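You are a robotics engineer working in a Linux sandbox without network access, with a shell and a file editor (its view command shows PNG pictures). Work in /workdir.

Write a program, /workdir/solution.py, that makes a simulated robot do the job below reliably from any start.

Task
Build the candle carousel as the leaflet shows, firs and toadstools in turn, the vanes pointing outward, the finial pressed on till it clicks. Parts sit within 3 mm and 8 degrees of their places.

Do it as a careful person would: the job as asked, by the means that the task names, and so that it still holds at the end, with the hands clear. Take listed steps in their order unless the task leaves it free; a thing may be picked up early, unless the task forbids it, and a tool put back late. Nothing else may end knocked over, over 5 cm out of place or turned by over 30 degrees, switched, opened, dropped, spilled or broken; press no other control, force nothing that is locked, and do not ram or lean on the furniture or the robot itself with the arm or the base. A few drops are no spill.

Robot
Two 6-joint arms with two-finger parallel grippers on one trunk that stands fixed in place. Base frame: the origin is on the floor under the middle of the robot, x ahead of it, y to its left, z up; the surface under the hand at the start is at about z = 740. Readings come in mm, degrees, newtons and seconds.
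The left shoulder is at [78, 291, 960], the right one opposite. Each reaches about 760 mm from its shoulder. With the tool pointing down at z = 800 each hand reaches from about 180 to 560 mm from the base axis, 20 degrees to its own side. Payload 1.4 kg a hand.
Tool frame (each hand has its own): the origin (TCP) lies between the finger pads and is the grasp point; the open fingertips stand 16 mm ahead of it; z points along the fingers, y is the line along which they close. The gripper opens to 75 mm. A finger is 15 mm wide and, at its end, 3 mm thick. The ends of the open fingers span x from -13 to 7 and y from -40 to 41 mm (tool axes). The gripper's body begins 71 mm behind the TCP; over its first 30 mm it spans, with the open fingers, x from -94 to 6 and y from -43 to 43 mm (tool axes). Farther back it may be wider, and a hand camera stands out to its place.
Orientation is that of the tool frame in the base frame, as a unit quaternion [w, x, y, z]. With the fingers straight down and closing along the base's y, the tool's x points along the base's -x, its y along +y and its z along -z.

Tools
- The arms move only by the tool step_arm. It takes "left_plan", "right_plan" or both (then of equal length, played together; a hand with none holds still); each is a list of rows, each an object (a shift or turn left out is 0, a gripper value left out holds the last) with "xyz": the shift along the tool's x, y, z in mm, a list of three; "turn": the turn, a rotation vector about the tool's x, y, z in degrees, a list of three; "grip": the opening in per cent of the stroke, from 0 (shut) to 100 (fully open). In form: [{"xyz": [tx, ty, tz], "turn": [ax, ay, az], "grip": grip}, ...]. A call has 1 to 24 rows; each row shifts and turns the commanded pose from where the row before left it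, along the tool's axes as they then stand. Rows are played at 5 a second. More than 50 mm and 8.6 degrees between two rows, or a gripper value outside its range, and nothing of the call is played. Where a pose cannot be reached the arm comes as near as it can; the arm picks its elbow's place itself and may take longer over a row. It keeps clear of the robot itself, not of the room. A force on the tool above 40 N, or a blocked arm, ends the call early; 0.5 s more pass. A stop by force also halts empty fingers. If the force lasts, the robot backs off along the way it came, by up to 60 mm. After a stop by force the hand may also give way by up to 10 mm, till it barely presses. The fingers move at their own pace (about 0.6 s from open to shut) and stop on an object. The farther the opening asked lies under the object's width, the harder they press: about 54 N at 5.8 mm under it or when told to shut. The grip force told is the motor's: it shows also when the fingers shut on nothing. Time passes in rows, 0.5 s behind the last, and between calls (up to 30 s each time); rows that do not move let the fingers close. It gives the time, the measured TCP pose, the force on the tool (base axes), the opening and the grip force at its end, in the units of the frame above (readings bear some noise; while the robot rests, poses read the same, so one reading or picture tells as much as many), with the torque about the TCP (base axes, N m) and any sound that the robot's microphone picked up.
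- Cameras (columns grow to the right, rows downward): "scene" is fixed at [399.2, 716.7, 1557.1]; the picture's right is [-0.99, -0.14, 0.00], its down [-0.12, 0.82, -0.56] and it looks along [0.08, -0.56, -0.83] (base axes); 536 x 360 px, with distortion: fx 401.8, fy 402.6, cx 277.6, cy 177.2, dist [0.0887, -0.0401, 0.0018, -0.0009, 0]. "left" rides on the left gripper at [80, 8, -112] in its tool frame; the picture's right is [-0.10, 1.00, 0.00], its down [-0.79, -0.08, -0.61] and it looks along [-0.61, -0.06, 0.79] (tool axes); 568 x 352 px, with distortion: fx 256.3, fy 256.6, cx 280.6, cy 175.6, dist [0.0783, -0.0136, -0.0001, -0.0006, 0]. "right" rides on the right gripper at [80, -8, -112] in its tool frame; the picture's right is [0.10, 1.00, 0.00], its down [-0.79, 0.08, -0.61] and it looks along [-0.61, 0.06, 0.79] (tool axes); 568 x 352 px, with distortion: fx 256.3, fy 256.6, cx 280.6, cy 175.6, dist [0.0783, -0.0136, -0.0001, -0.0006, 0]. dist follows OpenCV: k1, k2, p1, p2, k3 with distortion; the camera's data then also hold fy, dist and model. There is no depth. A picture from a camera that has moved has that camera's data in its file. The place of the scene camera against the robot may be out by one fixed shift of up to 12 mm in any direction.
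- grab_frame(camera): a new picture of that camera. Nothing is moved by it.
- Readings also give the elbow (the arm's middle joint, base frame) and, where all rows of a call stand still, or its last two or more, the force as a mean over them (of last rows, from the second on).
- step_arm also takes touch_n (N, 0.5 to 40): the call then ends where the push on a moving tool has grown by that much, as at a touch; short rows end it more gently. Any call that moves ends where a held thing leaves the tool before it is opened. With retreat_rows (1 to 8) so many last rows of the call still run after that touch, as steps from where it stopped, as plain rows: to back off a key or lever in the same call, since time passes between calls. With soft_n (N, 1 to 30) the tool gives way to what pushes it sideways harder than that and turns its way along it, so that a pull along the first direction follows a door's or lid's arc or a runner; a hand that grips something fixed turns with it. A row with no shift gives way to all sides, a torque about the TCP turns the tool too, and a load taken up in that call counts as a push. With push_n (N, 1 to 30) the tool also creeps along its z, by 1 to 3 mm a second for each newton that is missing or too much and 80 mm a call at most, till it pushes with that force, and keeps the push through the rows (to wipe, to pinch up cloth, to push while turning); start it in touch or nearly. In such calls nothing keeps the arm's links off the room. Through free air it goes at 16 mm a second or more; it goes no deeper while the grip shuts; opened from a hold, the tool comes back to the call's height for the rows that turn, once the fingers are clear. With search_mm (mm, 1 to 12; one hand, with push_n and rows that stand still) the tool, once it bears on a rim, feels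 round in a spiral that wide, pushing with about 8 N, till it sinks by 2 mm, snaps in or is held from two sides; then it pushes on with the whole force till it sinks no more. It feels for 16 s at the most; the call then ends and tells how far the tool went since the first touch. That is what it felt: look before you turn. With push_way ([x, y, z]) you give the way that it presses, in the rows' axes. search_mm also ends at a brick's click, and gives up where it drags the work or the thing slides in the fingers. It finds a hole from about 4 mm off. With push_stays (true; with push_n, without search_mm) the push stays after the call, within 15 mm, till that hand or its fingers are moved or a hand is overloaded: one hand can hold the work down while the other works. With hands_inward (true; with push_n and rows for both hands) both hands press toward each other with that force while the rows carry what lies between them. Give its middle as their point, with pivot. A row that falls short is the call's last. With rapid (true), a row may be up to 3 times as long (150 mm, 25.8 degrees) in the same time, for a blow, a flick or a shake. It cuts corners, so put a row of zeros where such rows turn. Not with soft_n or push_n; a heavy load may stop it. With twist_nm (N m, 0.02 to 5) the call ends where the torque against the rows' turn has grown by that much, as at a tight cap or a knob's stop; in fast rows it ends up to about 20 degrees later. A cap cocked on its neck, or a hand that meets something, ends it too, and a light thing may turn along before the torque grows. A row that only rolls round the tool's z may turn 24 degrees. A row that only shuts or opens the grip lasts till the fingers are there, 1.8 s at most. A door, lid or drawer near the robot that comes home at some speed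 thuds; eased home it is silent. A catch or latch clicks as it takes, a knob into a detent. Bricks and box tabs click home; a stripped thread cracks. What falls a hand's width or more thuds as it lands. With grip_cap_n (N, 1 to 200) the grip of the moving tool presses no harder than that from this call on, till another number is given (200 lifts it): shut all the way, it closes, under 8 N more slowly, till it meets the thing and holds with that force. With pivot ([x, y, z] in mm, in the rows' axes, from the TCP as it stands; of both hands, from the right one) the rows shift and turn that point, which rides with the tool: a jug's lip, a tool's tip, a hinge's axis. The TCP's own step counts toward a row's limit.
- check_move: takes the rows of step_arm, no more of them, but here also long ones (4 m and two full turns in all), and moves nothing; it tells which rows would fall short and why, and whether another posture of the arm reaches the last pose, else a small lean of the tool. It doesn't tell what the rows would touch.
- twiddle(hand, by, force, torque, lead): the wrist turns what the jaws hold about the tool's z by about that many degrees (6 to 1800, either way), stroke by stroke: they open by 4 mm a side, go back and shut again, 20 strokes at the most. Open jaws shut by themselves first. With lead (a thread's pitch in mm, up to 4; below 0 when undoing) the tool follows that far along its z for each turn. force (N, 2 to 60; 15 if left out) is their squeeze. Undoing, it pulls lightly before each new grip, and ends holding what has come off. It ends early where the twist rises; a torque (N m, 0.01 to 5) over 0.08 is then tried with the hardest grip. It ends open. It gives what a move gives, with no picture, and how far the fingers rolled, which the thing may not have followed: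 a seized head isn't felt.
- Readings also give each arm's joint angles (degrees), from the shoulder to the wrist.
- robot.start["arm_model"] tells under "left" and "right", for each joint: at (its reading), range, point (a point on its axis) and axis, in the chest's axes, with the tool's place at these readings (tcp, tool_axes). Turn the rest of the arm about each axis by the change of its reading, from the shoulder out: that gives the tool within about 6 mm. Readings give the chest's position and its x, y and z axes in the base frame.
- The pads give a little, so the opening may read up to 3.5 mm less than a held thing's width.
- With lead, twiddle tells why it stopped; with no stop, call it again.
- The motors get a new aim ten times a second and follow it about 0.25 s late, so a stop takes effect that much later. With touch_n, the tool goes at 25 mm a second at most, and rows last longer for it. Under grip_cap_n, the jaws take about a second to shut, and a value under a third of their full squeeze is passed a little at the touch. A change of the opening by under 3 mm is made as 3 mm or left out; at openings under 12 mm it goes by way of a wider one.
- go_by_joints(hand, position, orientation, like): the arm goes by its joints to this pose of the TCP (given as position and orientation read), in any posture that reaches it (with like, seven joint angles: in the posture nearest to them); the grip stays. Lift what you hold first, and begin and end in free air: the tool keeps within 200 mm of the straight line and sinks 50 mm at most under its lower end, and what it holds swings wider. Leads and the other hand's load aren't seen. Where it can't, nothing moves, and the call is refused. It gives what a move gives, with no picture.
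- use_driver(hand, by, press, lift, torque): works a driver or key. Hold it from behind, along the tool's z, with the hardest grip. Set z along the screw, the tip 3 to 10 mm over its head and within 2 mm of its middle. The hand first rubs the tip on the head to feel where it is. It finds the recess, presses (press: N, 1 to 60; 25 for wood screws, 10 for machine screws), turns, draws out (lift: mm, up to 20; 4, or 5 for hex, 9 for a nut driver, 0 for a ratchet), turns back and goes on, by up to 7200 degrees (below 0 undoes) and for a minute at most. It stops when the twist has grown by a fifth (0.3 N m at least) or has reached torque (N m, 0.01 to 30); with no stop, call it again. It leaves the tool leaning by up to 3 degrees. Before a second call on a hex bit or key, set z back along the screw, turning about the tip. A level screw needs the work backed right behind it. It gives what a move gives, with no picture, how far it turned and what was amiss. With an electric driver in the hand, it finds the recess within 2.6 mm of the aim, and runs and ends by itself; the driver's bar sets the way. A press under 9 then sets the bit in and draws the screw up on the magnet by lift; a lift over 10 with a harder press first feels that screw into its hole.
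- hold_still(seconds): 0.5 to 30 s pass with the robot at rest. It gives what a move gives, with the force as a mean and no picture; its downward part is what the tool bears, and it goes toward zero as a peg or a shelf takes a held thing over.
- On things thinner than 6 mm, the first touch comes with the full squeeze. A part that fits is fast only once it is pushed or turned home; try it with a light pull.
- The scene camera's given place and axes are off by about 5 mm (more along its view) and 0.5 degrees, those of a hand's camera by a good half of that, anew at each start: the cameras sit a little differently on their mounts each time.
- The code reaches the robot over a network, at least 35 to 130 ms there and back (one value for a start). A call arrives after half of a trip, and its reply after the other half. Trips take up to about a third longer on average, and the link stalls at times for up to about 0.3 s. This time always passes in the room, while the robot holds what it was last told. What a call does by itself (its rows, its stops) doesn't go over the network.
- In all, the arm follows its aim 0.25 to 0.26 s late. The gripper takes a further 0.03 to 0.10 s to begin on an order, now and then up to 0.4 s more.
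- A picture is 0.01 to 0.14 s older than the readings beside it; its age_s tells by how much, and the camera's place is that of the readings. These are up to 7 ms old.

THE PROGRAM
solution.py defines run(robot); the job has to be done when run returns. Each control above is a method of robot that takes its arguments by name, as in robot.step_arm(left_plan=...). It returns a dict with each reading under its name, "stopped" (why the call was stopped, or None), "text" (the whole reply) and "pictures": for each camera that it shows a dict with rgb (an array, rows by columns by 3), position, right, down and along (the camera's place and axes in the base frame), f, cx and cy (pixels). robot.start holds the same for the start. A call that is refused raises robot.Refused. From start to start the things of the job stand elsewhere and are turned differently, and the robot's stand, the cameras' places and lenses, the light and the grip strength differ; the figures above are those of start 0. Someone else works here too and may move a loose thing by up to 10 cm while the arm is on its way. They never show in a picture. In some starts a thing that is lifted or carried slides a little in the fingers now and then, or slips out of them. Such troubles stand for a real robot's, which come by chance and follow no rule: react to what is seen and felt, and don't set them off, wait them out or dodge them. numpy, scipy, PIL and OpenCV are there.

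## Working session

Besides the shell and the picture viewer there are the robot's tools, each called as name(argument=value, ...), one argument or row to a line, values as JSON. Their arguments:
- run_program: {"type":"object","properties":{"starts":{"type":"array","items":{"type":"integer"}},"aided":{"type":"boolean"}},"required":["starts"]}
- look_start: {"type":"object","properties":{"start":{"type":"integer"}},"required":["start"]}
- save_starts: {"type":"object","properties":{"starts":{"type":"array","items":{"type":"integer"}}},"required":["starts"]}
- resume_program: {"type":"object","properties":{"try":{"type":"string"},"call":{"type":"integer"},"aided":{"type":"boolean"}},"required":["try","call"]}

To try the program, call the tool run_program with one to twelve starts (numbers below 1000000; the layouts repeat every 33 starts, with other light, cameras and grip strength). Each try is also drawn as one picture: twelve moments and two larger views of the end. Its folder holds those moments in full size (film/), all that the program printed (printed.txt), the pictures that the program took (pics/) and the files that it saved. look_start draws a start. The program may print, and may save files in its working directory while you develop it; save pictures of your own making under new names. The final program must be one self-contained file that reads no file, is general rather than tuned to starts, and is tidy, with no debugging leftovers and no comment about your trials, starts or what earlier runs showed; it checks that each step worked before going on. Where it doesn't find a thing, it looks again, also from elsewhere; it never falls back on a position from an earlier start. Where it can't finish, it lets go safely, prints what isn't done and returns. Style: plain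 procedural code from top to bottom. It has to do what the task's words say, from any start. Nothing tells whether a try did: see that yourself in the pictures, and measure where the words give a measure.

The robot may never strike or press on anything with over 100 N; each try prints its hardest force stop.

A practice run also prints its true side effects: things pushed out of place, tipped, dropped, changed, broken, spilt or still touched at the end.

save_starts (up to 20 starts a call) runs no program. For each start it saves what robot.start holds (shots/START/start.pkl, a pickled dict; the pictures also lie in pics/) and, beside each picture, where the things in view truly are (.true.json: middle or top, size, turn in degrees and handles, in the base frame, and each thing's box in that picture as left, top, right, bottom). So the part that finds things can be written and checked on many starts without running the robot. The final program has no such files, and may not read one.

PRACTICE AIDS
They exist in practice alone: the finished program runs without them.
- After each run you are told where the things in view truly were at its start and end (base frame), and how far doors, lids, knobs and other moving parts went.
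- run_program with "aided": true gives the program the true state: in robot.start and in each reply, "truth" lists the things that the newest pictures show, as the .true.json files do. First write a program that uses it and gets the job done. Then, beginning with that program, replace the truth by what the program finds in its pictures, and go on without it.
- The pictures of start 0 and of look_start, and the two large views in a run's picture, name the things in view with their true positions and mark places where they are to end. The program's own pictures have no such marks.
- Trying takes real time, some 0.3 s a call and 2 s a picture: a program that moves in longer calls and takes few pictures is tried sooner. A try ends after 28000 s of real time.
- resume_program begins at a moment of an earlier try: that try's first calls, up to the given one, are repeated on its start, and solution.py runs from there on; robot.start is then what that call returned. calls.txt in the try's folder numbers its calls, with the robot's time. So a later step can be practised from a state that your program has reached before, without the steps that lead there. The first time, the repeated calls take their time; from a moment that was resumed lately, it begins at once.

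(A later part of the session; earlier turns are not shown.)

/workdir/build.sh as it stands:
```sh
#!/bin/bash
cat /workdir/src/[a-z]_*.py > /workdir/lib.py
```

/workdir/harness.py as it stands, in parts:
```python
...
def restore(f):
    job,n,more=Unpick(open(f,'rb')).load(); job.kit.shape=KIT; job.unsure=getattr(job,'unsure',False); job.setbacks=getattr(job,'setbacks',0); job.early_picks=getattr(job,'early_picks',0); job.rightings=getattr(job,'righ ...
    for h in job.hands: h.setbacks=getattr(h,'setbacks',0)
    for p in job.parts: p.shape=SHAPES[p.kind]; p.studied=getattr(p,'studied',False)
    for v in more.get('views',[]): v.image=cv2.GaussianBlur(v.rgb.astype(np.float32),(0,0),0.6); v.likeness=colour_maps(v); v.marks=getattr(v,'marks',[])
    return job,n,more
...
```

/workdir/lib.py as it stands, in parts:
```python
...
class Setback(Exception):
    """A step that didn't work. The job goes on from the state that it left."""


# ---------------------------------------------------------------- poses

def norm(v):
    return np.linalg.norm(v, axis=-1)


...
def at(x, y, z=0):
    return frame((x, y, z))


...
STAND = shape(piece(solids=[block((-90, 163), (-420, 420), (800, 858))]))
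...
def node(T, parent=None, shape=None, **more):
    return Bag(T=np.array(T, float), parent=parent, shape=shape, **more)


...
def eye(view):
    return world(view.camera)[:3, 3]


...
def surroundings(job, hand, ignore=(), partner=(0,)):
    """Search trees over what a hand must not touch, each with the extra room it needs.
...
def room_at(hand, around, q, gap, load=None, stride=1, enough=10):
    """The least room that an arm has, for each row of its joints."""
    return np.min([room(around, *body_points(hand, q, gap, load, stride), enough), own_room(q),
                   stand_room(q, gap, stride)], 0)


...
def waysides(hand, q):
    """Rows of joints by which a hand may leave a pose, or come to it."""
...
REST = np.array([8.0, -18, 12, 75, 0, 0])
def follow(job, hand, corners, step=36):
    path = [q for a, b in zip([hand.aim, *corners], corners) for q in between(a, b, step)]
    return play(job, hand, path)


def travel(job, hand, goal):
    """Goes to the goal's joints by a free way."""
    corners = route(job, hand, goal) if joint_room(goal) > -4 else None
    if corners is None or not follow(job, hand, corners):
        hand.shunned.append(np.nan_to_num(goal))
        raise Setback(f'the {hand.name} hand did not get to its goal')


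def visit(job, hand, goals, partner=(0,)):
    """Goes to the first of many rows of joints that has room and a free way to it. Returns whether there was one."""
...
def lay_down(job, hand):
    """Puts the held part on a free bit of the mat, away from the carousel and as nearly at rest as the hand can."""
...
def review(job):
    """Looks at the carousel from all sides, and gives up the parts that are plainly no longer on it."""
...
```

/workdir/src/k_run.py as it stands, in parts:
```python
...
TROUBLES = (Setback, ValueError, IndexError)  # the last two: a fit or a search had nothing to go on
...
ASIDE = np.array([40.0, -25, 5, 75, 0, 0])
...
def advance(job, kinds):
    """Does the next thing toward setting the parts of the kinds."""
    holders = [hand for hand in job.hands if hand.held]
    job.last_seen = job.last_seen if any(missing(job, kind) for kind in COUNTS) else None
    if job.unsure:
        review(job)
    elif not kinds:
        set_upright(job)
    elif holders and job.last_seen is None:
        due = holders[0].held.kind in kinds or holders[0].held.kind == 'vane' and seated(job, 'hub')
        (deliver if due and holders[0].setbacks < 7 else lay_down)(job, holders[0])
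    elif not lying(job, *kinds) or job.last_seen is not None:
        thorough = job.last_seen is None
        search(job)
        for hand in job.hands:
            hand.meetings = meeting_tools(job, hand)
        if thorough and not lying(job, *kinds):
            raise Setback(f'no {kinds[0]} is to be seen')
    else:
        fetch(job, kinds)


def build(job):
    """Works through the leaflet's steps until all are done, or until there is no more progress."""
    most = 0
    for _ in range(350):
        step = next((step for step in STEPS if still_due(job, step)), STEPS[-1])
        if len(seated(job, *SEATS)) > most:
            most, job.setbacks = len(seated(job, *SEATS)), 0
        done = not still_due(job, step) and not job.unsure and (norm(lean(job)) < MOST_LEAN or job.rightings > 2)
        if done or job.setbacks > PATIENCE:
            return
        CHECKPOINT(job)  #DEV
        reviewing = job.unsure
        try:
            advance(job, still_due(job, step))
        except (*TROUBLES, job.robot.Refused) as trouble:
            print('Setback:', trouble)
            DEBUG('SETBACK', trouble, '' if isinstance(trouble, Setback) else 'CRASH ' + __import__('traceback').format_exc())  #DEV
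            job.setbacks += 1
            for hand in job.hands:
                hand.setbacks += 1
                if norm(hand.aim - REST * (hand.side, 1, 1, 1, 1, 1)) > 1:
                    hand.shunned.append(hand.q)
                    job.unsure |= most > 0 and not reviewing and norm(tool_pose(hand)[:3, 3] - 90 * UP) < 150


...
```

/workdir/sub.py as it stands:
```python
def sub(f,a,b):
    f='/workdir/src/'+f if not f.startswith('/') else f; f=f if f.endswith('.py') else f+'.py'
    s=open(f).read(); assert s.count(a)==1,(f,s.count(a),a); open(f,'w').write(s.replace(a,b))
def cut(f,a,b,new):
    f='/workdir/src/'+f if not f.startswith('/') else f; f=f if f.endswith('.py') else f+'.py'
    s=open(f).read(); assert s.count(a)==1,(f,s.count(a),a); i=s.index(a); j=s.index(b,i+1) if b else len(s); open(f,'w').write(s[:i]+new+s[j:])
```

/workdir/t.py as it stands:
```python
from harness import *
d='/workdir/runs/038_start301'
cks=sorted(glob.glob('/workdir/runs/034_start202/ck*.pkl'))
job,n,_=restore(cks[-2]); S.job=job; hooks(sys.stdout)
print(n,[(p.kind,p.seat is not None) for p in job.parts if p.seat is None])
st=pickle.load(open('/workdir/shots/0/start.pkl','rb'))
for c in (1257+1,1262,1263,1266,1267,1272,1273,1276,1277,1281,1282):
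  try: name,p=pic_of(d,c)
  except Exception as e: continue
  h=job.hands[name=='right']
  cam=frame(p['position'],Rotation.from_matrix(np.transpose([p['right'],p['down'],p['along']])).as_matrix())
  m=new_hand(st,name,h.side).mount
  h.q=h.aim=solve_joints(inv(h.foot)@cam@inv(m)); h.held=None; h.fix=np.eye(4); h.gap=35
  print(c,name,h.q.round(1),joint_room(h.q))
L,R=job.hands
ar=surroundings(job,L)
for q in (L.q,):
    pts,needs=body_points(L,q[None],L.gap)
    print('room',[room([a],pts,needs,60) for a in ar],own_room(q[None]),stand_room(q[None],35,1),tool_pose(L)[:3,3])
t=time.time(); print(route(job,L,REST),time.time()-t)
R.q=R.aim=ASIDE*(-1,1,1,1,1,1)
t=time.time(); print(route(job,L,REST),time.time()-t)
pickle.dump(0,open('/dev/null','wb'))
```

```bash
cd /workdir; grep -n "rest(job\|travel(job\|visit(job\|route(job" src/*.py | cut -c1-170; sed -n 1,193p src/j_steps.py
```

```text
src/e_move.py:223:def route(job, hand, goal, around=None):
src/e_move.py:248:def travel(job, hand, goal):
src/e_move.py:250:    corners = route(job, hand, goal) if joint_room(goal) > -4 else None
src/e_move.py:256:def visit(job, hand, goals, partner=(0,)):
src/e_move.py:261:        corners = route(job, hand, goal, around)
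src/e_move.py:267:def rest(job, hand):
src/e_move.py:270:        travel(job, hand, REST * (hand.side, 1, 1, 1, 1, 1))
src/f_look.py:179:    return look(job, hand) if visit(job, hand, goals, partner) else None
src/f_look.py:205:    rest(job, other(job, hand))
src/f_look.py:220:    rest(job, other(job, hand))
src/f_look.py:236:    rest(job, hand)
src/g_find.py:355:            rest(job, other(job, hand))
src/i_track.py:283:    rest(job, viewer)
src/i_track.py:284:    visit(job, hand, q[np.argsort(costs)[:200]])
src/i_track.py:305:    rest(job, other(job, hand))
src/j_steps.py:102:    rest(job, other(job, hand))
src/j_steps.py:104:    travel(job, hand, joints_for(hand, world(part) @ pick.T @ at(0, 0, -BACK_OFF)))
src/j_steps.py:146:    rest(job, taker)
src/j_steps.py:148:    travel(job, giver, joints_for(giver, swap.tool))
src/j_steps.py:149:    travel(job, taker, joints_for(taker, world(part) @ swap.T @ at(0, 0, -BACK_OFF)))
src/j_steps.py:162:    rest(job, giver)
src/j_steps.py:168:    rest(job, other(job, hand))
src/j_steps.py:186:            travel(job, hand, joints_for(hand, at(0, 0, 40) @ lifted[costs.argmin()]))
src/j_steps.py:336:    rest(job, other(job, hand))
src/j_steps.py:338:    travel(job, hand, above[np.minimum(joint_room(above), 0).argmax()])
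src/j_steps.py:400:    rest(job, other(job, hand))
src/j_steps.py:402:    travel(job, hand, joints_for(hand, axle.T @ stroke.T @ at(0, 0, -BACK_OFF)))
src/j_steps.py:436:    rest(job, other(job, hand))
src/j_steps.py:438:    travel(job, hand, joints_for(hand, place.T @ pick.T @ at(0, 0, -BACK_OFF)))
src/k_run.py:85:            rest(job, other(job, hand))
src/k_run.py:146:            travel(job, hand, ASIDE * (hand.side, 1, 1, 1, 1, 1))


# ---------------------------------------------------------------- taking, passing and setting the parts

def reach_for(job, hand, part, grasp, measure):
    """Brings the open fingers round a part from just before it, and again while they end too far off.

    A first run ends short of the part, to learn how far the arm falls off its aim.
    """
    aim_off, blocked = np.zeros(6), 0
    for short, gain in ((24, 0.8), (0, 0.9), (0, 0.7), (0, 0.6), (0, 0)):
        goal = world(part) @ grasp @ at(0, 0, -short)
        path = run_up(hand, goal, (short / 2 - 33) * goal[:3, 2], 3) + aim_off
        if not (follow(job, hand, path[:1], 12) and play(job, hand, path)):
            raise Setback(f'the {hand.name} hand was stopped on its way to the {part.kind}')
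        measure()
        goal = world(part) @ grasp @ at(0, 0, -short)
        miss = apply(inv(goal), tool_pose(hand)[:3, 3])
        DEBUG('reach', miss, quiet=True)  #DEV
        blocked += not short and miss[2] < -6
        if not short and (abs(miss) < (1.6, 2.2, 1.8)).all() or blocked > 1:
            break
        held_back = 0 if short else min(miss[2] + 3, 0)
        aim_off += gain * np.nan_to_num(joints_for(hand, goal @ at(0, 0, held_back)) - hand.q)
    DEBUG('reached', part.kind, gain, miss)  #DEV
    if norm(miss) > 5:
        back_off(job, hand)
        raise Setback(f'the {hand.name} hand does not get round the {part.kind}')


def back_off(job, hand):
    for distance in (BACK_OFF, 30, 18):
        if glide(job, hand, tool_pose(hand) @ at(0, 0, -distance), 5):
            return


def close_on(job, hand, part, grasp, width):
    """Shuts the fingers on a part, which then rides with the hand."""
    set_grip(job, hand, 0)
    pose = inv(tool_pose(hand)) @ world(part)
    part.T, part.parent = frame(-Y * apply(pose @ grasp, (0, 0, 0))) @ pose, hand.tool
    hand.held, hand.width, hand.setbacks, part.studied = part, width, 0, False


def open_and_leave(job, hand, width):
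    """Opens the fingers a little and draws them back."""
    set_grip(job, hand, width + RELEASE)
    back_off(job, hand)


def draw_up(job, hand, height):
    """Lifts the held part, with a tremble that frees a peg from its hole. Lets go of one that stays stuck."""
    part, start = hand.held, tool_pose(hand)
    for tremble in (2.5, 4, 4):
        for share, slack in ((1, 4), (0.8, 4), (0.65, 4), (1, 30)):
            rise = share * height + start[2, 3] - tool_pose(hand)[2, 3]
            if glide(job, hand, at(0, 0, rise) @ tool_pose(hand), 2.5, tremble, slack):
                break
        view = look(job, hand)
        DEBUG('lift', height, tool_pose(hand)[:3, 3] - start[:3, 3], hand.force, quiet=tool_pose(hand)[2, 3] - start[2, 3] > height - 8)  #DEV
        if tool_pose(hand)[2, 3] - start[2, 3] > max(0.6 * height, height - 14):
            return view
        play(job, hand, [hand.q])
    forget(job, part)
    open_and_leave(job, hand, hand.width + 3)
    raise Setback(f'the {part.kind} does not come up')


def roomiest_gap(job, hand, tool, part, least):
    """The opening that keeps the fingers the farthest from all things on their way to or from a part.

    Nothing else may come between them.
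    """
    around = surroundings(job, hand, partner=())
    others = apply(inv(tool), surroundings(job, hand, [part], partner=())[0].tree.data)
    widest = 2 * abs(others[between_pads(others, 0), 1]).min(initial=37.5)

    def merit(gap):
        points, needs = gripper_points(gap)
        points = apply(tool @ frame(np.outer((0, 12, 24, 36), -UP)), points)
        return 4 * room(around, points, needs, 4).min() + around[0].tree.query(points[:, needs < 5])[0].min() - gap / 50

    return max(np.minimum(least + np.arange(0, 21, 4), max(widest, least)), key=merit)


def let_go(job, hand, part, width):
    """Opens the fingers as far as there is room, and draws them back from a part."""
    gap = roomiest_gap(job, hand, tool_pose(hand), part, width + RELEASE)
    DEBUG('let_go', round(gap - width), quiet=True)  #DEV
    set_grip(job, hand, gap)
    back_off(job, hand)


def take(job, pick):
    hand, part = pick.hand, pick.part

    def measure(doubt=0.5, widths=(3, 1.5)):
        view = look(job, hand)
        lines = fit_together(job, [view], [], [loose(part, spread(doubt, 2 * doubt), part.shape.middle)], widths)
        return view, agreement(lines)

    rest(job, other(job, hand))
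    set_grip(job, hand, roomiest_gap(job, hand, world(part) @ pick.T, part, pick.width + OPENING))
    travel(job, hand, joints_for(hand, world(part) @ pick.T @ at(0, 0, -BACK_OFF)))
    before = part.T  #DEV
    view, (match, count) = measure(1.2, (7, 5, 3, 1.5))
    DEBUG('before', part.kind, round(match, 2), count, view.found, offset(before, part.T, part.shape.middle))  #DEV
    if match < 0.33 and count > 15:
        PICTURE('gone', [view], apply(part.T, part.shape.middle), [part])  #DEV
        forget(job, part)
    notice_moves(job, view)
    if part not in job.parts:
        raise Setback(f'the {part.kind} is not where it was')
    reach_for(job, hand, part, pick.T, measure)
    close_on(job, hand, part, pick.T, pick.width)
    excess = hand.gap + SQUEEZE - pick.width
    if hand.gap < EMPTY or excess > 3.5 or excess < -1.6 and pick.number is not None:
        DEBUG('gap', hand.gap, pick.width)  #DEV
        forget(job, part)
        open_and_leave(job, hand, max(pick.width, hand.gap) + 3)
        raise Setback(f'the fingers did not close well on the {part.kind}')
    middle = apply(world(part), part.shape.middle)
    view = draw_up(job, hand, 178 - middle[2] if part.kind in ('beam', 'hub') and norm(middle[:2]) < 12 else 35)
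    check_hold(job, hand, [view])
    PICTURE('took', [view], apply(world(part), part.shape.middle), [part], 90)  #DEV


def fingers_apart(giver, tool, width):
    """How far a hand's fingers are from those of another that is shut to a width at a tool pose."""
    ours, theirs = (np.concatenate([apply(pose, FINGERS[side].skin + side * gap / 2 * Y) for side in (-1, 1)])
                    for pose, gap in ((world(giver.tool), giver.gap), (tool, width)))
    return cKDTree(ours).query(theirs)[0].min()


def hand_over(job, giver, swap):
    taker, part = other(job, giver), giver.held
    planned = fingers_apart(giver, world(part) @ swap.T, swap.width)

    def measure():
        meet_views(job, giver, both_views(job))
        if fingers_apart(giver, world(part) @ swap.T, swap.width) < np.clip(planned - 3, 0.5, 2.5):
            back_off(job, taker)
            raise Setback(f'the {part.kind} has slid in the {giver.name} hand')

    part.studied = False
    rest(job, taker)
    set_grip(job, taker, swap.width + OPENING)
    travel(job, giver, joints_for(giver, swap.tool))
    travel(job, taker, joints_for(taker, world(part) @ swap.T @ at(0, 0, -BACK_OFF)))
    measure()
    reach_for(job, taker, part, swap.T, measure)
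    PICTURE('swap', both_views(job), apply(world(part), part.shape.middle), [part], 70)  #DEV
    set_grip(job, taker, 0)
    DEBUG('swap', round(fingers_apart(giver, world(taker.tool), swap.width), 1), swap.width, taker.gap)  #DEV
    if abs(taker.gap + SQUEEZE - swap.width) > 4 or taker.gap < EMPTY:
        open_and_leave(job, taker, max(swap.width, taker.gap) + 4)
        raise Setback(f'the {taker.name} hand did not get the {part.kind}')
    close_on(job, taker, part, swap.T, swap.width)
    giver.held = None
    open_and_leave(job, giver, giver.width + 3)
    meet_views(job, taker, both_views(job))
    rest(job, giver)
    taker.fix = np.eye(4)


def lay_down(job, hand):
    """Puts the held part on a free bit of the mat, away from the carousel and as nearly at rest as the hand can."""
    rest(job, other(job, hand))
    part, around = hand.held, surroundings(job, hand)
    x, y, *attitude = RANDOM.uniform((-190, -380, -120, -15, -20), (90, 380, 120, 55, 20), (12000, 5)).T
    tools = frame(np.c_[x, y, 0 * x]) @ pointing(*attitude)
    tools[:, 2, 3] += 2 - ground_gap(part.shape, tools @ part.T)
    tools = tools[joint_room(joints_for(hand, tools)) > 4]
    middles, size = apply(tools @ part.T, part.shape.middle), min(part.shape.radius, 40)
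    crowding = np.maximum(0, size + 35 - around[0].tree.query(middles)[0])
    wishes = (3 * middles[:, 2] + 1.5 * crowding + 0.3 * np.maximum(0, 190 - norm(middles[:, :2]))
              + np.maximum(0, abs(middles[:, :2] + (80, 0)) - (95, 355)).sum(1)
              + norm(middles - world(part)[:3, 3]) / 25)
    best = np.argsort(wishes)[:300]
    for lift in (0, 6, 15):
        lifted = at(0, 0, lift) @ tools[best]
        costs = wishes[best] + pose_costs(hand, lifted[:, None], np.full(len(best), hand.width + RELEASE), around,
                                          40, 0, load_points(hand))[:, 0]
        if np.isfinite(costs).any():
            DEBUG('lay', part.kind, lift, middles[best[costs.argmin()]], round(costs.min()), crowding[best[costs.argmin()]].round())  #DEV
            travel(job, hand, joints_for(hand, at(0, 0, 40) @ lifted[costs.argmin()]))
            look(job, hand)
            glide(job, hand, lifted[costs.argmin()], 4)
            forget(job, part)
            open_and_leave(job, hand, hand.width + 3)
            return
    raise Setback(f'there is no room to lay the {part.kind} down')
```

```bash
cd /workdir; grep -n -A14 "^def new_job" src/*.py; grep -n "REST \*" src/*.py | cut -c1-160; sed -n 150,262p src/f_look.py
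```

```text
src/f_look.py:240:def new_job(robot):
src/f_look.py-241-    job = Bag(robot=robot, kit=node(np.eye(4), shape=KIT), parts=[], last_seen=None, clicked=False, unsure=False,
src/f_look.py-242-              surveys=0, setbacks=0, early_picks=0, rightings=0, stand=node(at(-480, -70, -749), shape=STAND, doubt=6),
src/f_look.py-243-              leaflet=leaflet_on(block(170, (-380, 380), TABLE_Z), X),
src/f_look.py-244-              hands=[new_hand(robot.start, 'left', 1), new_hand(robot.start, 'right', -1)])
src/f_look.py-245-    record(job, robot.start)
src/f_look.py-246-    return job
src/e_move.py:212:    ways += [[start, a, REST * (hand.side * share, 1, 1, 1, 1, 1), b, goal] for _, a, b, _ in ways for share in (-3, 1)]
src/e_move.py:269:    if norm(hand.aim - REST * (hand.side, 1, 1, 1, 1, 1)) > 1:
src/e_move.py:270:        travel(job, hand, REST * (hand.side, 1, 1, 1, 1, 1))
src/k_run.py:135:                if norm(hand.aim - REST * (hand.side, 1, 1, 1, 1, 1)) > 1:
src/k_run.py:159:        follow(job, hand, [REST * (hand.side, 1, 1, 1, 1, 1)])

def pointing(heading, pitch, roll=0):
    """The tool's orientation: straight down, pitched forward, and headed so far to the left."""
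    return spin(heading) @ spin(180 - np.asarray(pitch, float), Y) @ spin(roll)


def view_poses(hand, target, near, far, count=14000):
    """Many poses in reach from which the camera sees a target clear of its own fingers, and what it then sees."""
    heading, pitch, roll, distance, ahead, across = RANDOM.uniform(
        (-180, -10, -12, near, -0.75, -0.75), (180, 72, 12, far, -0.28, 0.75), (count, 6)).T
    tools = pointing(heading, pitch, roll)
    ways = np.einsum('nij,nj->ni', tools[:, :3, :3], unit(np.c_[ahead, across, np.ones(count)]))
    tools[:, :3, 3] = target - distance[:, None] * ways - apply(tools, hand.mount[:3, 3])
    q = joints_for(hand, tools)
    good = (joint_room(q) > 2) & ((ahead > -0.42) | (abs(across) > 0.3 + hand.gap / 170))
    good[good] = own_room(q[good]) > 15
    base = apply(inv(tools[good] @ hand.mount), ring(90, 8, BASE_TOP))
    return Bag(q=q[good], ways=ways[good], distance=distance[good], across=abs(across[good]), tools=tools[good],
               base_hidden=(abs(base[..., :2]) > base[..., 2:] * (1.05, 0.65)).any(-1).mean(-1))


def go_and_look(job, hand, poses, cost, points, ignore=(), partner=(0,)):
    """Looks from the cheapest of the poses that is free, can be reached and has the points in sight, or gives None."""
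    second = other(job, hand)
    bodies = [job.kit, job.stand, *[part for part in job.parts if part not in ignore],
              *gripper_nodes(second, second.tool, 3)]
    ranks = np.unique(np.geomspace(1, len(cost) + 1, 900).astype(int))[:-1] - 1
    goals = (poses.q[k] for k in np.argsort(cost)[ranks]
             if in_sight(apply(poses.tools[k], hand.mount[:3, 3]), points, bodies).mean() >= 0.7)
    return look(job, hand) if visit(job, hand, goals, partner) else None


def find_kit(job, hand):
    """Looks over the table from up high until the kit is found."""
    for heading, pitch in ((-25, 20), (-10, 30), (-40, 25), (-25, 8)):
        pose = at(320, 190 * hand.side, 1000) @ pointing(heading * hand.side, pitch)
        follow(job, hand, [solve_joints(inv(hand.foot) @ pose)])
        view = look(job, hand)
        if view.found:
            return [view]
    raise Setback(f'the {hand.name} camera does not find the kit')


def look_at(job, hand, target, swing, near):
    """A slanting view of a place, from so many degrees round from the hand's shoulder, or None."""
    poses = view_poses(hand, target, near, near + 90)
    wanted = apply(spin(swing * hand.side), unit((target - hand.origin[:3, 3]) * (1, 1, 0))) * 0.6 - 0.8 * UP
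    cost = angle(poses.ways, wanted) + 0.15 * poses.distance + 30 * poses.across + 99 * (poses.tools[:, 2, 3] < 200)
    there = [part for part in job.parts if norm((world(part)[:3, 3] - target)[:2]) < 90]
    return go_and_look(job, hand, poses, cost, target + ring(30, 6, 35), there)


def look_round(job, place, hand=None):
    """Views of a place, and of the table under it, from several sides."""
    hand = hand or min(job.hands, key=lambda hand: norm(hand.origin[:3, 3] - place) + 999 * bool(hand.held))
    rest(job, other(job, hand))
    target = np.r_[place[:2], min(0.6 * place[2], 100)]
    views = [look_at(job, hand, target, swing + RANDOM.uniform(-15, 15), 290) for swing in (-70, -25, 25, 70)]
    return [view for view in views if view is not None and view.found]


def look_from(job, hand, part, point, way):
    """A near view of a point of a part, from as nearly the given direction as can be, or None."""
    poses = view_poses(hand, point, 170, 240)
    cost = angle(poses.ways, -way) + 0.2 * poses.distance + 20 * poses.across
    return go_and_look(job, hand, poses, cost, point + ring(4, 4) + 30 * way, [part])


def look_at_part(job, hand, part):
    """A list with a view in which nothing hides a part, if there is one."""
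    rest(job, other(job, hand))
    middle = apply(world(part), part.shape.middle)
    poses = view_poses(hand, middle, 200, 340)
    cost = 0.2 * poses.distance + 30 * poses.across + 0.5 * abs(angle(poses.ways, -UP) - 55) + 25 * poses.base_hidden
    view = go_and_look(job, hand, poses, cost, middle + np.r_[ring(6, 4, -8), ring(6, 4, 8)], [part])
    return [view] if view is not None and view.found else []


SURVEY = np.array([(-20, 100, -10), (90, 120, 20), (90, 350, -15), (-40, 370, 25), (-150, 240, 45), (-200, 380, 70),
                   (-170, 120, 10), (-170, 350, -30), (0, 420, -50), (-60, 230, -45), (-200, 200, -80), (-225, 20, 20)])


def survey(job, hand, scatter):
    """Views that cover this hand's half of the table from several sides."""
    views = [look_at(job, hand, np.array([x, y * hand.side, 0]), swing, 325)
             for x, y, swing in SURVEY + scatter * RANDOM.normal(size=SURVEY.shape)]
    rest(job, hand)
    return [view for view in views if view is not None and view.found]


def new_job(robot):
    job = Bag(robot=robot, kit=node(np.eye(4), shape=KIT), parts=[], last_seen=None, clicked=False, unsure=False,
              surveys=0, setbacks=0, early_picks=0, rightings=0, stand=node(at(-480, -70, -749), shape=STAND, doubt=6),
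              leaflet=leaflet_on(block(170, (-380, 380), TABLE_Z), X),
              hands=[new_hand(robot.start, 'left', 1), new_hand(robot.start, 'right', -1)])
    record(job, robot.start)
    return job
```

```bash
cd /workdir; python3 - <<'E'
from sub import *
sub('a_base','''    """A step that didn't work. The job goes on from the state that it left."""
''','''    """A step that didn't work. The job goes on from the state that it left."""


class Blocked(Setback):
    """An arm didn't get to its goal, maybe because the other one is in its way."""
''')
sub('e_move',"raise Setback(f'the {hand.name} hand did not get to its goal')","raise Blocked(f'the {hand.name} hand did not get to its goal')")
sub('e_move','''def rest(job, hand):
    hand.fix = np.eye(4)
    if norm(hand.aim - REST * (hand.side, 1, 1, 1, 1, 1)) > 1:
        travel(job, hand, REST * (hand.side, 1, 1, 1, 1, 1))
''','''def mirrored(hand, q):
    """The joints of a hand for a posture that is given for the left one."""
    return q * (hand.side, 1, 1, 1, 1, 1)


def at_rest(hand):
    return norm(hand.aim - mirrored(hand, REST)) < 1


def rest(job, hand):
    hand.fix = np.eye(4)
    if not at_rest(hand):
        travel(job, hand, mirrored(hand, REST))


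def untangle(job):
    """Takes the hands to rest by turns. One that has no free way there yet gives way as far as it can."""
    job.blocked = False
    for hand in 4 * job.hands:
        if not at_rest(hand):
            hand.fix = np.eye(4)
            visit(job, hand, [mirrored(hand, REST), *waysides(hand, hand.q)[:0:-1]])
''')
sub('f_look','''              surveys=0, setbacks=0, early_picks=0, rightings=0, stand=node(at(-480, -70, -749), shape=STAND, doubt=6),
''','''              blocked=False, surveys=0, setbacks=0, early_picks=0, rightings=0,
              stand=node(at(-480, -70, -749), shape=STAND, doubt=6),
''')
sub('k_run','''    if job.unsure:
        review(job)
''','''    if job.blocked:
        untangle(job)
    elif job.unsure:
        review(job)
''')
sub('k_run','''            job.setbacks += 1
            for hand''','''            job.setbacks, job.blocked = job.setbacks + 1, isinstance(trouble, Blocked)
            for hand''')
sub('k_run',"if norm(hand.aim - REST * (hand.side, 1, 1, 1, 1, 1)) > 1:","if not at_rest(hand):")
sub('k_run',"follow(job, hand, [REST * (hand.side, 1, 1, 1, 1, 1)])","follow(job, hand, [mirrored(hand, REST)])")
sub('k_run','''    for hand in job.hands:
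        try:
            if hand.held:
                lay_down(job, hand)
            travel(job, hand, ASIDE * (hand.side, 1, 1, 1, 1, 1))
''','''    for hand in job.hands:
        try:
            untangle(job)
            if hand.held:
                lay_down(job, hand)
            travel(job, hand, mirrored(hand, ASIDE))
''')
E
grep -n -A16 "^def finish" src/k_run.py; sed -i "s/job.unsure=getattr(job,'unsure',False);/job.unsure=getattr(job,'unsure',False); job.blocked=getattr(job,'blocked',False);/" harness.py
```

```text
142:def finish(job):
143-    """Lets go of what is held, takes the hands clear and tells what is left undone."""
144-    for hand in job.hands:
145-        try:
146-            untangle(job)
147-            if hand.held:
148-                lay_down(job, hand)
149-            travel(job, hand, mirrored(hand, ASIDE))
150-        except (*TROUBLES, job.robot.Refused) as trouble:
151-            print('Setback:', trouble)
152-    undone = {kind: COUNTS[kind] - len(seated(job, kind)) for kind in still_due(job, COUNTS)}
153-    if undone:
154-        print(f'Not done: these parts are not in their places: {undone}')
155-    else:
156-        print('The carousel is built.' if job.clicked else 'Not done: the finial is on, but was not heard to click.')
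157-
158-
```

```bash
cd /workdir; python3 - <<'E'
from sub import *
cut('k_run','def finish(job):','    undone = {','''def attempt(job, step, *arguments):
    try:
        step(job, *arguments)
    except (*TROUBLES, job.robot.Refused) as trouble:
        print('Setback:', trouble)


def finish(job):
    """Lets go of what is held, takes the hands clear and tells what is left undone."""
    for hand in 3 * job.hands:
        attempt(job, untangle)
        if hand.held:
            attempt(job, lay_down, hand)
    for hand in job.hands:
        attempt(job, travel, hand, mirrored(hand, ASIDE))
''')
E
tail -38 src/k_run.py; ./build.sh; cat >> t.py <<'E'
R.q=R.aim=np.array([ 12.5,38.6,-16.6,16.6,58.6,-41.2])
def fake(job,hand,path):
    hand.q=hand.aim=np.array(path[-1]); print('   move',hand.name,hand.q.round(),len(path)); return True
lib.play=fake
for h in job.hands: print(room_at(h,surroundings(job,h),mirrored(h,REST)[None],75,None,1,15))
untangle(job); print([at_rest(h) for h in job.hands])
E
OMP_NUM_THREADS=1 python3 t.py | tail -12
```

```text
                hand.setbacks += 1
                if not at_rest(hand):
                    hand.shunned.append(hand.q)
                    job.unsure |= most > 0 and not reviewing and norm(tool_pose(hand)[:3, 3] - 90 * UP) < 150


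def attempt(job, step, *arguments):
    try:
        step(job, *arguments)
    except (*TROUBLES, job.robot.Refused) as trouble:
        print('Setback:', trouble)


def finish(job):
    """Lets go of what is held, takes the hands clear and tells what is left undone."""
    for hand in 3 * job.hands:
        attempt(job, untangle)
        if hand.held:
            attempt(job, lay_down, hand)
    for hand in job.hands:
        attempt(job, travel, hand, mirrored(hand, ASIDE))
    undone = {kind: COUNTS[kind] - len(seated(job, kind)) for kind in still_due(job, COUNTS)}
    if undone:
        print(f'Not done: these parts are not in their places: {undone}')
    else:
        print('The carousel is built.' if job.clicked else 'Not done: the finial is on, but was not heard to click.')


def run(robot):
    job = new_job(robot)
    for hand in job.hands:
        follow(job, hand, [mirrored(hand, REST)])
    build(job)
    finish(job)


REVIEW = []  #DEV
DEBUG = FOUND = PICTURE = CHECKPOINT = odd = describe = lambda *a, **k: None  #DEV
None 0.3378562927246094
. 0 route 0.25 False [15. 15.] 1 2 1
[array([-65.66,  27.94, -14.27,  66.4 ,  41.66,  37.92]), array([  8., -18.,  12.,  75.,   0.,   0.])] 0.05919814109802246
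[15.]
[15.]
 0 no route [15. 15.] [-65.7 58.6 -31.8 60.7 69.4 63.2] [8. -18. 12. 75. 0. 0.]
 0 no route [15. 15.] [-65.7 58.6 -31.8 60.7 69.4 63.2] [-65.7 -18. 12. 75. 0. 0. ]
. 0 route 0.25 False [15. 15.] 1 1 1
   move right [ -8. -18.  12.  75.   0.   0.] 22
. 0 route 0.25 False [15. 15.] 1 2 1
   move left [  8. -18.  12.  75.   0.   0.] 33
[np.True_, np.True_]
```

```bash
cd /workdir; cp stub_solution.py solution.py; cat solution.py; python3 make.py
```

```text
import sys; sys.path.insert(0,'/workdir')
import harness
def run(robot): harness.main(robot)
2905 lines; 0 over 120
unused top: [] twice: set()
shape UNDEFINED {'flat'}
node UNDEFINED {'more'}
unread fields: set()
```

run_program(
  starts=[301,306,311,333,338,343,348],
  aided=true,
)

```text
start 301: the program ran to its end; ended at 2501 s after 1300 calls; force stops 0; side effects: none; picture: runs/039_start301/film.png
truly, at the start (base frame, mm): spindle turntable middle [628.0, 204.0, 824.0], turned 37.0 degrees; fir figure middle [581.0, 439.0, 767.0], turned 135.0 degrees; toadstool figure middle [433.0, 315.0, 769.0], turned 118.0 degrees; fir figure middle [415.0, 471.0, 751.0], turned 39.0 degrees; toadstool figure middle [339.0, 143.0, 769.0], turned -147.0 degrees; turned pillar middle [574.0, 369.0, 810.0], turned -90.0 degrees; turned pillar middle [574.0, 313.0, 810.0], turned -90.0 degrees; top beam middle [389.0, 281.0, 753.0], turned -90.0 degrees; small candle middle [374.0, 91.0, 780.0], turned -90.0 degrees; small candle middle [374.0, 41.0, 780.0], turned -90.0 degrees; small candle middle [374.0, -9.0, 780.0], turned -90.0 degrees; small candle middle [374.0, -59.0, 780.0], turned -90.0 degrees; fan hub middle [325.0, -146.0, 773.0], turned -144.0 degrees; fan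 vane middle [474.0, -184.0, 764.0], turned -90.0 degrees; fan vane middle [540.0, -184.0, 764.0], turned -90.0 degrees; fan vane middle [633.0, -165.0, 757.0], turned 139.0 degrees
truly, at the end (base frame, mm): spindle turntable middle [537.0, 16.0, 832.0], turned 12.0 degrees; fir figure middle [556.0, 44.0, 811.0], turned 122.0 degrees; toadstool figure middle [510.0, 34.0, 803.0], turned 94.0 degrees; fir figure middle [519.0, -11.0, 811.0], turned 152.0 degrees; toadstool figure middle [565.0, -2.0, 804.0], turned -148.0 degrees; turned pillar middle [538.0, -52.0, 814.0], turned -90.0 degrees; turned pillar middle [538.0, 84.0, 814.0], turned -119.0 degrees; top beam middle [538.0, 16.0, 866.0], turned 90.0 degrees; small candle middle [592.0, -38.0, 798.0], turned -61.0 degrees; small candle middle [592.0, 70.0, 798.0], turned -71.0 degrees; small candle middle [484.0, -38.0, 798.0], turned -99.0 degrees; small candle middle [484.0, 70.0, 798.0], turned -89.0 degrees; fan hub middle [537.0, 16.0, 911.0], turned -112.0 degrees; fan vane middle [575.0, -33.0, 912.0], turned -52.0 degrees; fan vane middle [513.0, -42.0, 911.0], turned -112.0 degrees; fan vane middle [599.0, 25.0, 912.0], turned 8.0 degrees
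Setback: the fingers did not close well on the fir
Setback: the vane cannot be set from this grasp
The carousel is built.

start 306: the program ran to its end; ended at 2457 s after 1291 calls; force stops 0; side effects: none; picture: runs/039_start306/film.png
truly, at the start (base frame, mm): spindle turntable middle [583.0, 312.0, 824.0], turned -65.0 degrees; fir figure middle [459.0, 465.0, 776.0], turned -144.0 degrees; toadstool figure middle [373.0, 402.0, 769.0], turned 2.0 degrees; fir figure middle [443.0, 394.0, 776.0], turned 129.0 degrees; toadstool figure middle [296.0, 308.0, 769.0], turned 46.0 degrees; turned pillar middle [524.0, 469.0, 810.0], turned -90.0 degrees; turned pillar middle [524.0, 413.0, 810.0], turned -90.0 degrees; top beam middle [339.0, 381.0, 753.0], turned -90.0 degrees; small candle middle [324.0, 191.0, 780.0], turned -90.0 degrees; small candle middle [324.0, 141.0, 780.0], turned -90.0 degrees; small candle middle [324.0, 91.0, 780.0], turned -90.0 degrees; small candle middle [324.0, 41.0, 780.0], turned -90.0 degrees; fan hub middle [334.0, -74.0, 773.0], turned -90.0 degrees; fan vane middle [424.0, -84.0, 764.0], turned -90.0 degrees; fan vane middle [286.0, 32.0, 759.0], turned -97.0 degrees; fan vane middle [548.0, -105.0, 759.0], turned -124.0 degrees
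truly, at the end (base frame, mm): spindle turntable middle [487.0, 116.0, 832.0], turned -78.0 degrees; fir figure middle [460.0, 134.0, 811.0], turned 165.0 degrees; toadstool figure middle [506.0, 143.0, 804.0], turned -3.0 degrees; fir figure middle [515.0, 97.0, 811.0], turned -162.0 degrees; toadstool figure middle [469.0, 88.0, 803.0], turned 15.0 degrees; turned pillar middle [488.0, 48.0, 814.0], turned -120.0 degrees; turned pillar middle [488.0, 184.0, 814.0], turned -120.0 degrees; top beam middle [488.0, 116.0, 866.0], turned -90.0 degrees; small candle middle [434.0, 63.0, 798.0], turned -110.0 degrees; small candle middle [434.0, 170.0, 798.0], turned -99.0 degrees; small candle middle [542.0, 62.0, 798.0], turned -61.0 degrees; small candle middle [542.0, 170.0, 798.0], turned -49.0 degrees; fan hub middle [487.0, 115.0, 911.0], turned -66.0 degrees; fan vane middle [450.0, 64.0, 911.0], turned -126.0 degrees; fan vane middle [424.0, 122.0, 911.0], turned 174.0 degrees; fan vane middle [549.0, 108.0, 912.0], turned -6.0 degrees
The carousel is built.

start 311: the program ran to its end; ended at 2634 s after 1357 calls; force stops 0; side effects: none; picture: runs/039_start311/film.png
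truly, at the start (base frame, mm): spindle turntable middle [659.0, 409.0, 806.0], turned 77.0 degrees; fir figure middle [398.0, 441.0, 776.0], turned -67.0 degrees; toadstool figure middle [460.0, 303.0, 769.0], turned -168.0 degrees; fir figure middle [351.0, 520.0, 751.0], turned -7.0 degrees; toadstool figure middle [290.0, 322.0, 769.0], turned -15.0 degrees; turned pillar middle [524.0, 419.0, 810.0], turned -90.0 degrees; turned pillar middle [524.0, 363.0, 810.0], turned -90.0 degrees; top beam middle [339.0, 331.0, 753.0], turned -90.0 degrees; small candle middle [324.0, 141.0, 780.0], turned -90.0 degrees; small candle middle [324.0, 91.0, 780.0], turned -90.0 degrees; small candle middle [324.0, 41.0, 780.0], turned -90.0 degrees; small candle middle [324.0, -9.0, 780.0], turned -90.0 degrees; fan hub middle [294.0, -133.0, 773.0], turned 101.0 degrees; fan vane middle [424.0, -134.0, 764.0], turned -90.0 degrees; fan vane middle [493.0, -150.0, 759.0], turned -94.0 degrees; fan vane middle [556.0, -134.0, 764.0], turned -90.0 degrees
truly, at the end (base frame, mm): spindle turntable middle [488.0, 66.0, 832.0], turned 79.0 degrees; fir figure middle [506.0, 39.0, 811.0], turned -125.0 degrees; toadstool figure middle [460.0, 48.0, 803.0], turned -31.0 degrees; turned pillar middle [488.0, -2.0, 814.0], turned -110.0 degrees; turned pillar middle [488.0, 134.0, 814.0], turned -119.0 degrees; top beam middle [488.0, 65.0, 866.0], turned -90.0 degrees; small candle middle [434.0, 120.0, 798.0], turned -99.0 degrees; small candle middle [542.0, 120.0, 798.0], turned -80.0 degrees; small candle middle [542.0, 12.0, 798.0], turned -59.0 degrees; small candle middle [434.0, 12.0, 798.0], turned -78.0 degrees; fan hub middle [487.0, 67.0, 911.0], turned 137.0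 degrees; fan vane middle [473.0, 5.0, 912.0], turned -103.0 degrees; fan vane middle [547.0, 85.0, 911.0], turned 17.0 degrees; fan vane middle [427.0, 48.0, 911.0], turned -163.0 degrees; fan vane middle [441.0, 109.0, 911.0], turned 137.0 degrees; fan vane middle [533.0, 24.0, 912.0], turned -43.0 degrees
Setback: the turntable is not where it was
The carousel is built.

start 333: the program ran to its end; ended at 2924 s after 1527 calls; force stops 0; side effects: none; picture: runs/039_start333/film.png
truly, at the start (base frame, mm): spindle turntable middle [607.0, 421.0, 815.0], turned -6.0 degrees; fir figure middle [424.0, 512.0, 779.0], turned -90.0 degrees; toadstool figure middle [475.0, 480.0, 769.0], turned 3.0 degrees; fir figure middle [305.0, 381.0, 776.0], turned -146.0 degrees; toadstool figure middle [597.0, 507.0, 769.0], turned 45.0 degrees; turned pillar middle [524.0, 519.0, 810.0], turned -90.0 degrees; turned pillar middle [524.0, 463.0, 810.0], turned -90.0 degrees; top beam middle [306.0, 493.0, 753.0], turned -33.0 degrees; small candle middle [324.0, 241.0, 780.0], turned -90.0 degrees; small candle middle [324.0, 191.0, 780.0], turned -90.0 degrees; small candle middle [324.0, 141.0, 780.0], turned -90.0 degrees; small candle middle [324.0, 91.0, 780.0], turned -90.0 degrees; fan hub middle [314.0, -11.0, 773.0], turned 35.0 degrees; fan vane middle [424.0, -34.0, 764.0], turned -90.0 degrees; fan vane middle [490.0, -34.0, 764.0], turned -90.0 degrees; fan vane middle [590.0, 19.0, 751.0], turned -38.0 degrees
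truly, at the end (base frame, mm): spindle turntable middle [488.0, 166.0, 832.0], turned -9.0 degrees; fir figure middle [507.0, 139.0, 811.0], turned -167.0 degrees; toadstool figure middle [461.0, 146.0, 803.0], turned 37.0 degrees; fir figure middle [469.0, 192.0, 811.0], turned -96.0 degrees; toadstool figure middle [515.0, 185.0, 803.0], turned -143.0 degrees; turned pillar middle [488.0, 97.0, 814.0], turned -121.0 degrees; turned pillar middle [488.0, 234.0, 814.0], turned -120.0 degrees; top beam middle [487.0, 165.0, 866.0], turned 90.0 degrees; small candle middle [542.0, 219.0, 798.0], turned -90.0 degrees; small candle middle [541.0, 112.0, 798.0], turned -80.0 degrees; small candle middle [434.0, 112.0, 798.0], turned -100.0 degrees; small candle middle [434.0, 219.0, 798.0], turned -50.0 degrees; fan hub middle [488.0, 165.0, 911.0], turned 24.0 degrees; fan vane middle [430.0, 140.0, 911.0], turned -156.0 degrees; fan vane middle [481.0, 103.0, 911.0], turned -96.0 degrees; fan vane middle [539.0, 128.0, 911.0], turned -36.0 degrees
Setback: the right camera cannot see the place of the vane
Setback: the vane does not go into its place
Setback: the vane does not go into its place
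The carousel is built.

start 338: the program ran to its end; ended at 2453 s after 1300 calls; force stops 0; side effects: none; picture: runs/039_start338/film.png
truly, at the start (base frame, mm): spindle turntable middle [574.0, 366.0, 824.0], turned -90.0 degrees; fir figure middle [523.0, 508.0, 776.0], turned -71.0 degrees; toadstool figure middle [427.0, 420.0, 769.0], turned 156.0 degrees; fir figure middle [371.0, 385.0, 776.0], turned 172.0 degrees; toadstool figure middle [350.0, 292.0, 769.0], turned -140.0 degrees; turned pillar middle [574.0, 519.0, 810.0], turned -90.0 degrees; turned pillar middle [574.0, 463.0, 810.0], turned -90.0 degrees; top beam middle [365.0, 520.0, 753.0], turned -51.0 degrees; small candle middle [374.0, 241.0, 780.0], turned -90.0 degrees; small candle middle [374.0, 191.0, 780.0], turned -90.0 degrees; small candle middle [374.0, 141.0, 780.0], turned -90.0 degrees; small candle middle [374.0, 91.0, 780.0], turned -90.0 degrees; fan hub middle [372.0, 11.0, 773.0], turned -171.0 degrees; fan vane middle [474.0, -34.0, 764.0], turned -90.0 degrees; fan vane middle [540.0, -34.0, 764.0], turned -90.0 degrees; fan vane middle [645.0, 23.0, 751.0], turned -34.0 degrees
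truly, at the end (base frame, mm): spindle turntable middle [537.0, 166.0, 832.0], turned -113.0 degrees; fir figure middle [549.0, 136.0, 811.0], turned -51.0 degrees; toadstool figure middle [568.0, 179.0, 804.0], turned 80.0 degrees; fir figure middle [525.0, 197.0, 811.0], turned -143.0 degrees; toadstool figure middle [507.0, 154.0, 803.0], turned -126.0 degrees; turned pillar middle [537.0, 98.0, 814.0], turned -120.0 degrees; turned pillar middle [538.0, 234.0, 814.0], turned -129.0 degrees; top beam middle [537.0, 166.0, 866.0], turned 90.0 degrees; small candle middle [484.0, 220.0, 798.0], turned -99.0 degrees; small candle middle [591.0, 112.0, 798.0], turned -54.0 degrees; small candle middle [592.0, 220.0, 798.0], turned -50.0 degrees; small candle middle [484.0, 113.0, 798.0], turned -101.0 degrees; fan hub middle [536.0, 167.0, 911.0], turned -144.0 degrees; fan vane middle [486.0, 129.0, 911.0], turned -144.0 degrees; fan vane middle [543.0, 104.0, 912.0], turned -84.0 degrees; fan vane middle [479.0, 192.0, 911.0], turned 156.0 degrees
Setback: the right camera cannot see the place of the fir
The carousel is built.

start 343: the program ran to its end; ended at 2688 s after 1327 calls; force stops 1, the hardest at 40 N; side effects: none; picture: runs/039_start343/film.png
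truly, at the start (base frame, mm): spindle turntable middle [520.0, 273.0, 824.0], turned -108.0 degrees; fir figure middle [479.0, 465.0, 776.0], turned -34.0 degrees; toadstool figure middle [443.0, 517.0, 760.0], turned 104.0 degrees; fir figure middle [336.0, 367.0, 776.0], turned -164.0 degrees; toadstool figure middle [234.0, 205.0, 769.0], turned -39.0 degrees; turned pillar middle [474.0, 419.0, 810.0], turned -90.0 degrees; turned pillar middle [474.0, 363.0, 810.0], turned -90.0 degrees; top beam middle [289.0, 331.0, 753.0], turned -90.0 degrees; small candle middle [274.0, 141.0, 780.0], turned -90.0 degrees; small candle middle [274.0, 91.0, 780.0], turned -90.0 degrees; small candle middle [274.0, 41.0, 780.0], turned -90.0 degrees; small candle middle [274.0, -9.0, 780.0], turned -90.0 degrees; fan hub middle [284.0, -140.0, 773.0], turned -22.0 degrees; fan vane middle [374.0, -134.0, 764.0], turned -90.0 degrees; fan vane middle [440.0, -134.0, 764.0], turned -90.0 degrees; fan vane middle [527.0, -88.0, 761.0], turned 93.0 degrees
truly, at the end (base frame, mm): spindle turntable middle [437.0, 66.0, 832.0], turned -126.0 degrees; fir figure middle [443.0, 33.0, 811.0], turned 140.0 degrees; toadstool figure middle [405.0, 61.0, 803.0], turned 67.0 degrees; fir figure middle [432.0, 98.0, 811.0], turned -122.0 degrees; toadstool figure middle [470.0, 71.0, 803.0], turned 29.0 degrees; turned pillar middle [438.0, -2.0, 814.0], turned -99.0 degrees; turned pillar middle [438.0, 134.0, 814.0], turned -120.0 degrees; top beam middle [438.0, 65.0, 866.0], turned -90.0 degrees; small candle middle [384.0, 119.0, 798.0], turned -110.0 degrees; small candle middle [491.0, 120.0, 798.0], turned -70.0 degrees; small candle middle [492.0, 12.0, 798.0], turned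 -109.0 degrees; small candle middle [383.0, 12.0, 798.0], turned -59.0 degrees; fan hub middle [438.0, 66.0, 911.0], turned -47.0 degrees; fan vane middle [377.0, 51.0, 912.0], turned -167.0 degrees; fan vane middle [419.0, 6.0, 911.0], turned -107.0 degrees; fan vane middle [499.0, 80.0, 911.0], turned 13.0 degrees
Setback: the hub is not where it was
Setback: the right hand was stopped on its way to the vane
The carousel is built.

start 348: the program ran to its end; ended at 3461 s after 1729 calls; force stops 0; side effects: none; picture: runs/039_start348/film.png
truly, at the start (base frame, mm): spindle turntable middle [644.0, 261.0, 824.0], turned 94.0 degrees; fir figure middle [533.0, 486.0, 767.0], turned 92.0 degrees; toadstool figure middle [370.0, 418.0, 769.0], turned 58.0 degrees; fir figure middle [534.0, 273.0, 776.0], turned -157.0 degrees; toadstool figure middle [440.0, 262.0, 769.0], turned 140.0 degrees; turned pillar middle [574.0, 419.0, 810.0], turned -90.0 degrees; turned pillar middle [574.0, 363.0, 810.0], turned -90.0 degrees; top beam middle [360.0, 303.0, 753.0], turned -111.0 degrees; small candle middle [374.0, 141.0, 780.0], turned -90.0 degrees; small candle middle [374.0, 91.0, 780.0], turned -90.0 degrees; small candle middle [374.0, 41.0, 780.0], turned -90.0 degrees; small candle middle [374.0, -9.0, 780.0], turned -90.0 degrees; fan hub middle [376.0, -98.0, 773.0], turned -61.0 degrees; fan vane middle [474.0, -134.0, 764.0], turned -90.0 degrees; fan vane middle [540.0, -134.0, 764.0], turned -90.0 degrees; fan vane middle [662.0, -129.0, 750.0], turned -113.0 degrees
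truly, at the end (base frame, mm): spindle turntable middle [537.0, 67.0, 832.0], turned -156.0 degrees; fir figure middle [507.0, 79.0, 811.0], turned 52.0 degrees; toadstool figure middle [526.0, 36.0, 803.0], turned 107.0 degrees; fir figure middle [568.0, 55.0, 811.0], turned -56.0 degrees; toadstool figure middle [549.0, 98.0, 804.0], turned 102.0 degrees; turned pillar middle [538.0, 135.0, 814.0], turned -110.0 degrees; turned pillar middle [538.0, -1.0, 814.0], turned -71.0 degrees; top beam middle [538.0, 67.0, 866.0], turned 90.0 degrees; small candle middle [484.0, 121.0, 798.0], turned -89.0 degrees; small candle middle [484.0, 14.0, 798.0], turned -101.0 degrees; small candle middle [592.0, 121.0, 798.0], turned -71.0 degrees; small candle middle [592.0, 14.0, 798.0], turned -50.0 degrees; fan hub middle [537.0, 67.0, 911.0], turned 103.0 degrees; fan vane middle [597.0, 49.0, 912.0], turned -17.0 degrees; fan vane middle [583.0, 110.0, 912.0], turned 43.0 degrees; fan vane middle [522.0, 128.0, 911.0], turned 103.0 degrees
Setback: the turntable is not where it was
Setback: the right camera cannot see the place of the toadstool
Setback: the toadstool does not go into its place
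Setback: the right hand cannot reach its goal
Setback: the vane is not where it was
The carousel is built.
```

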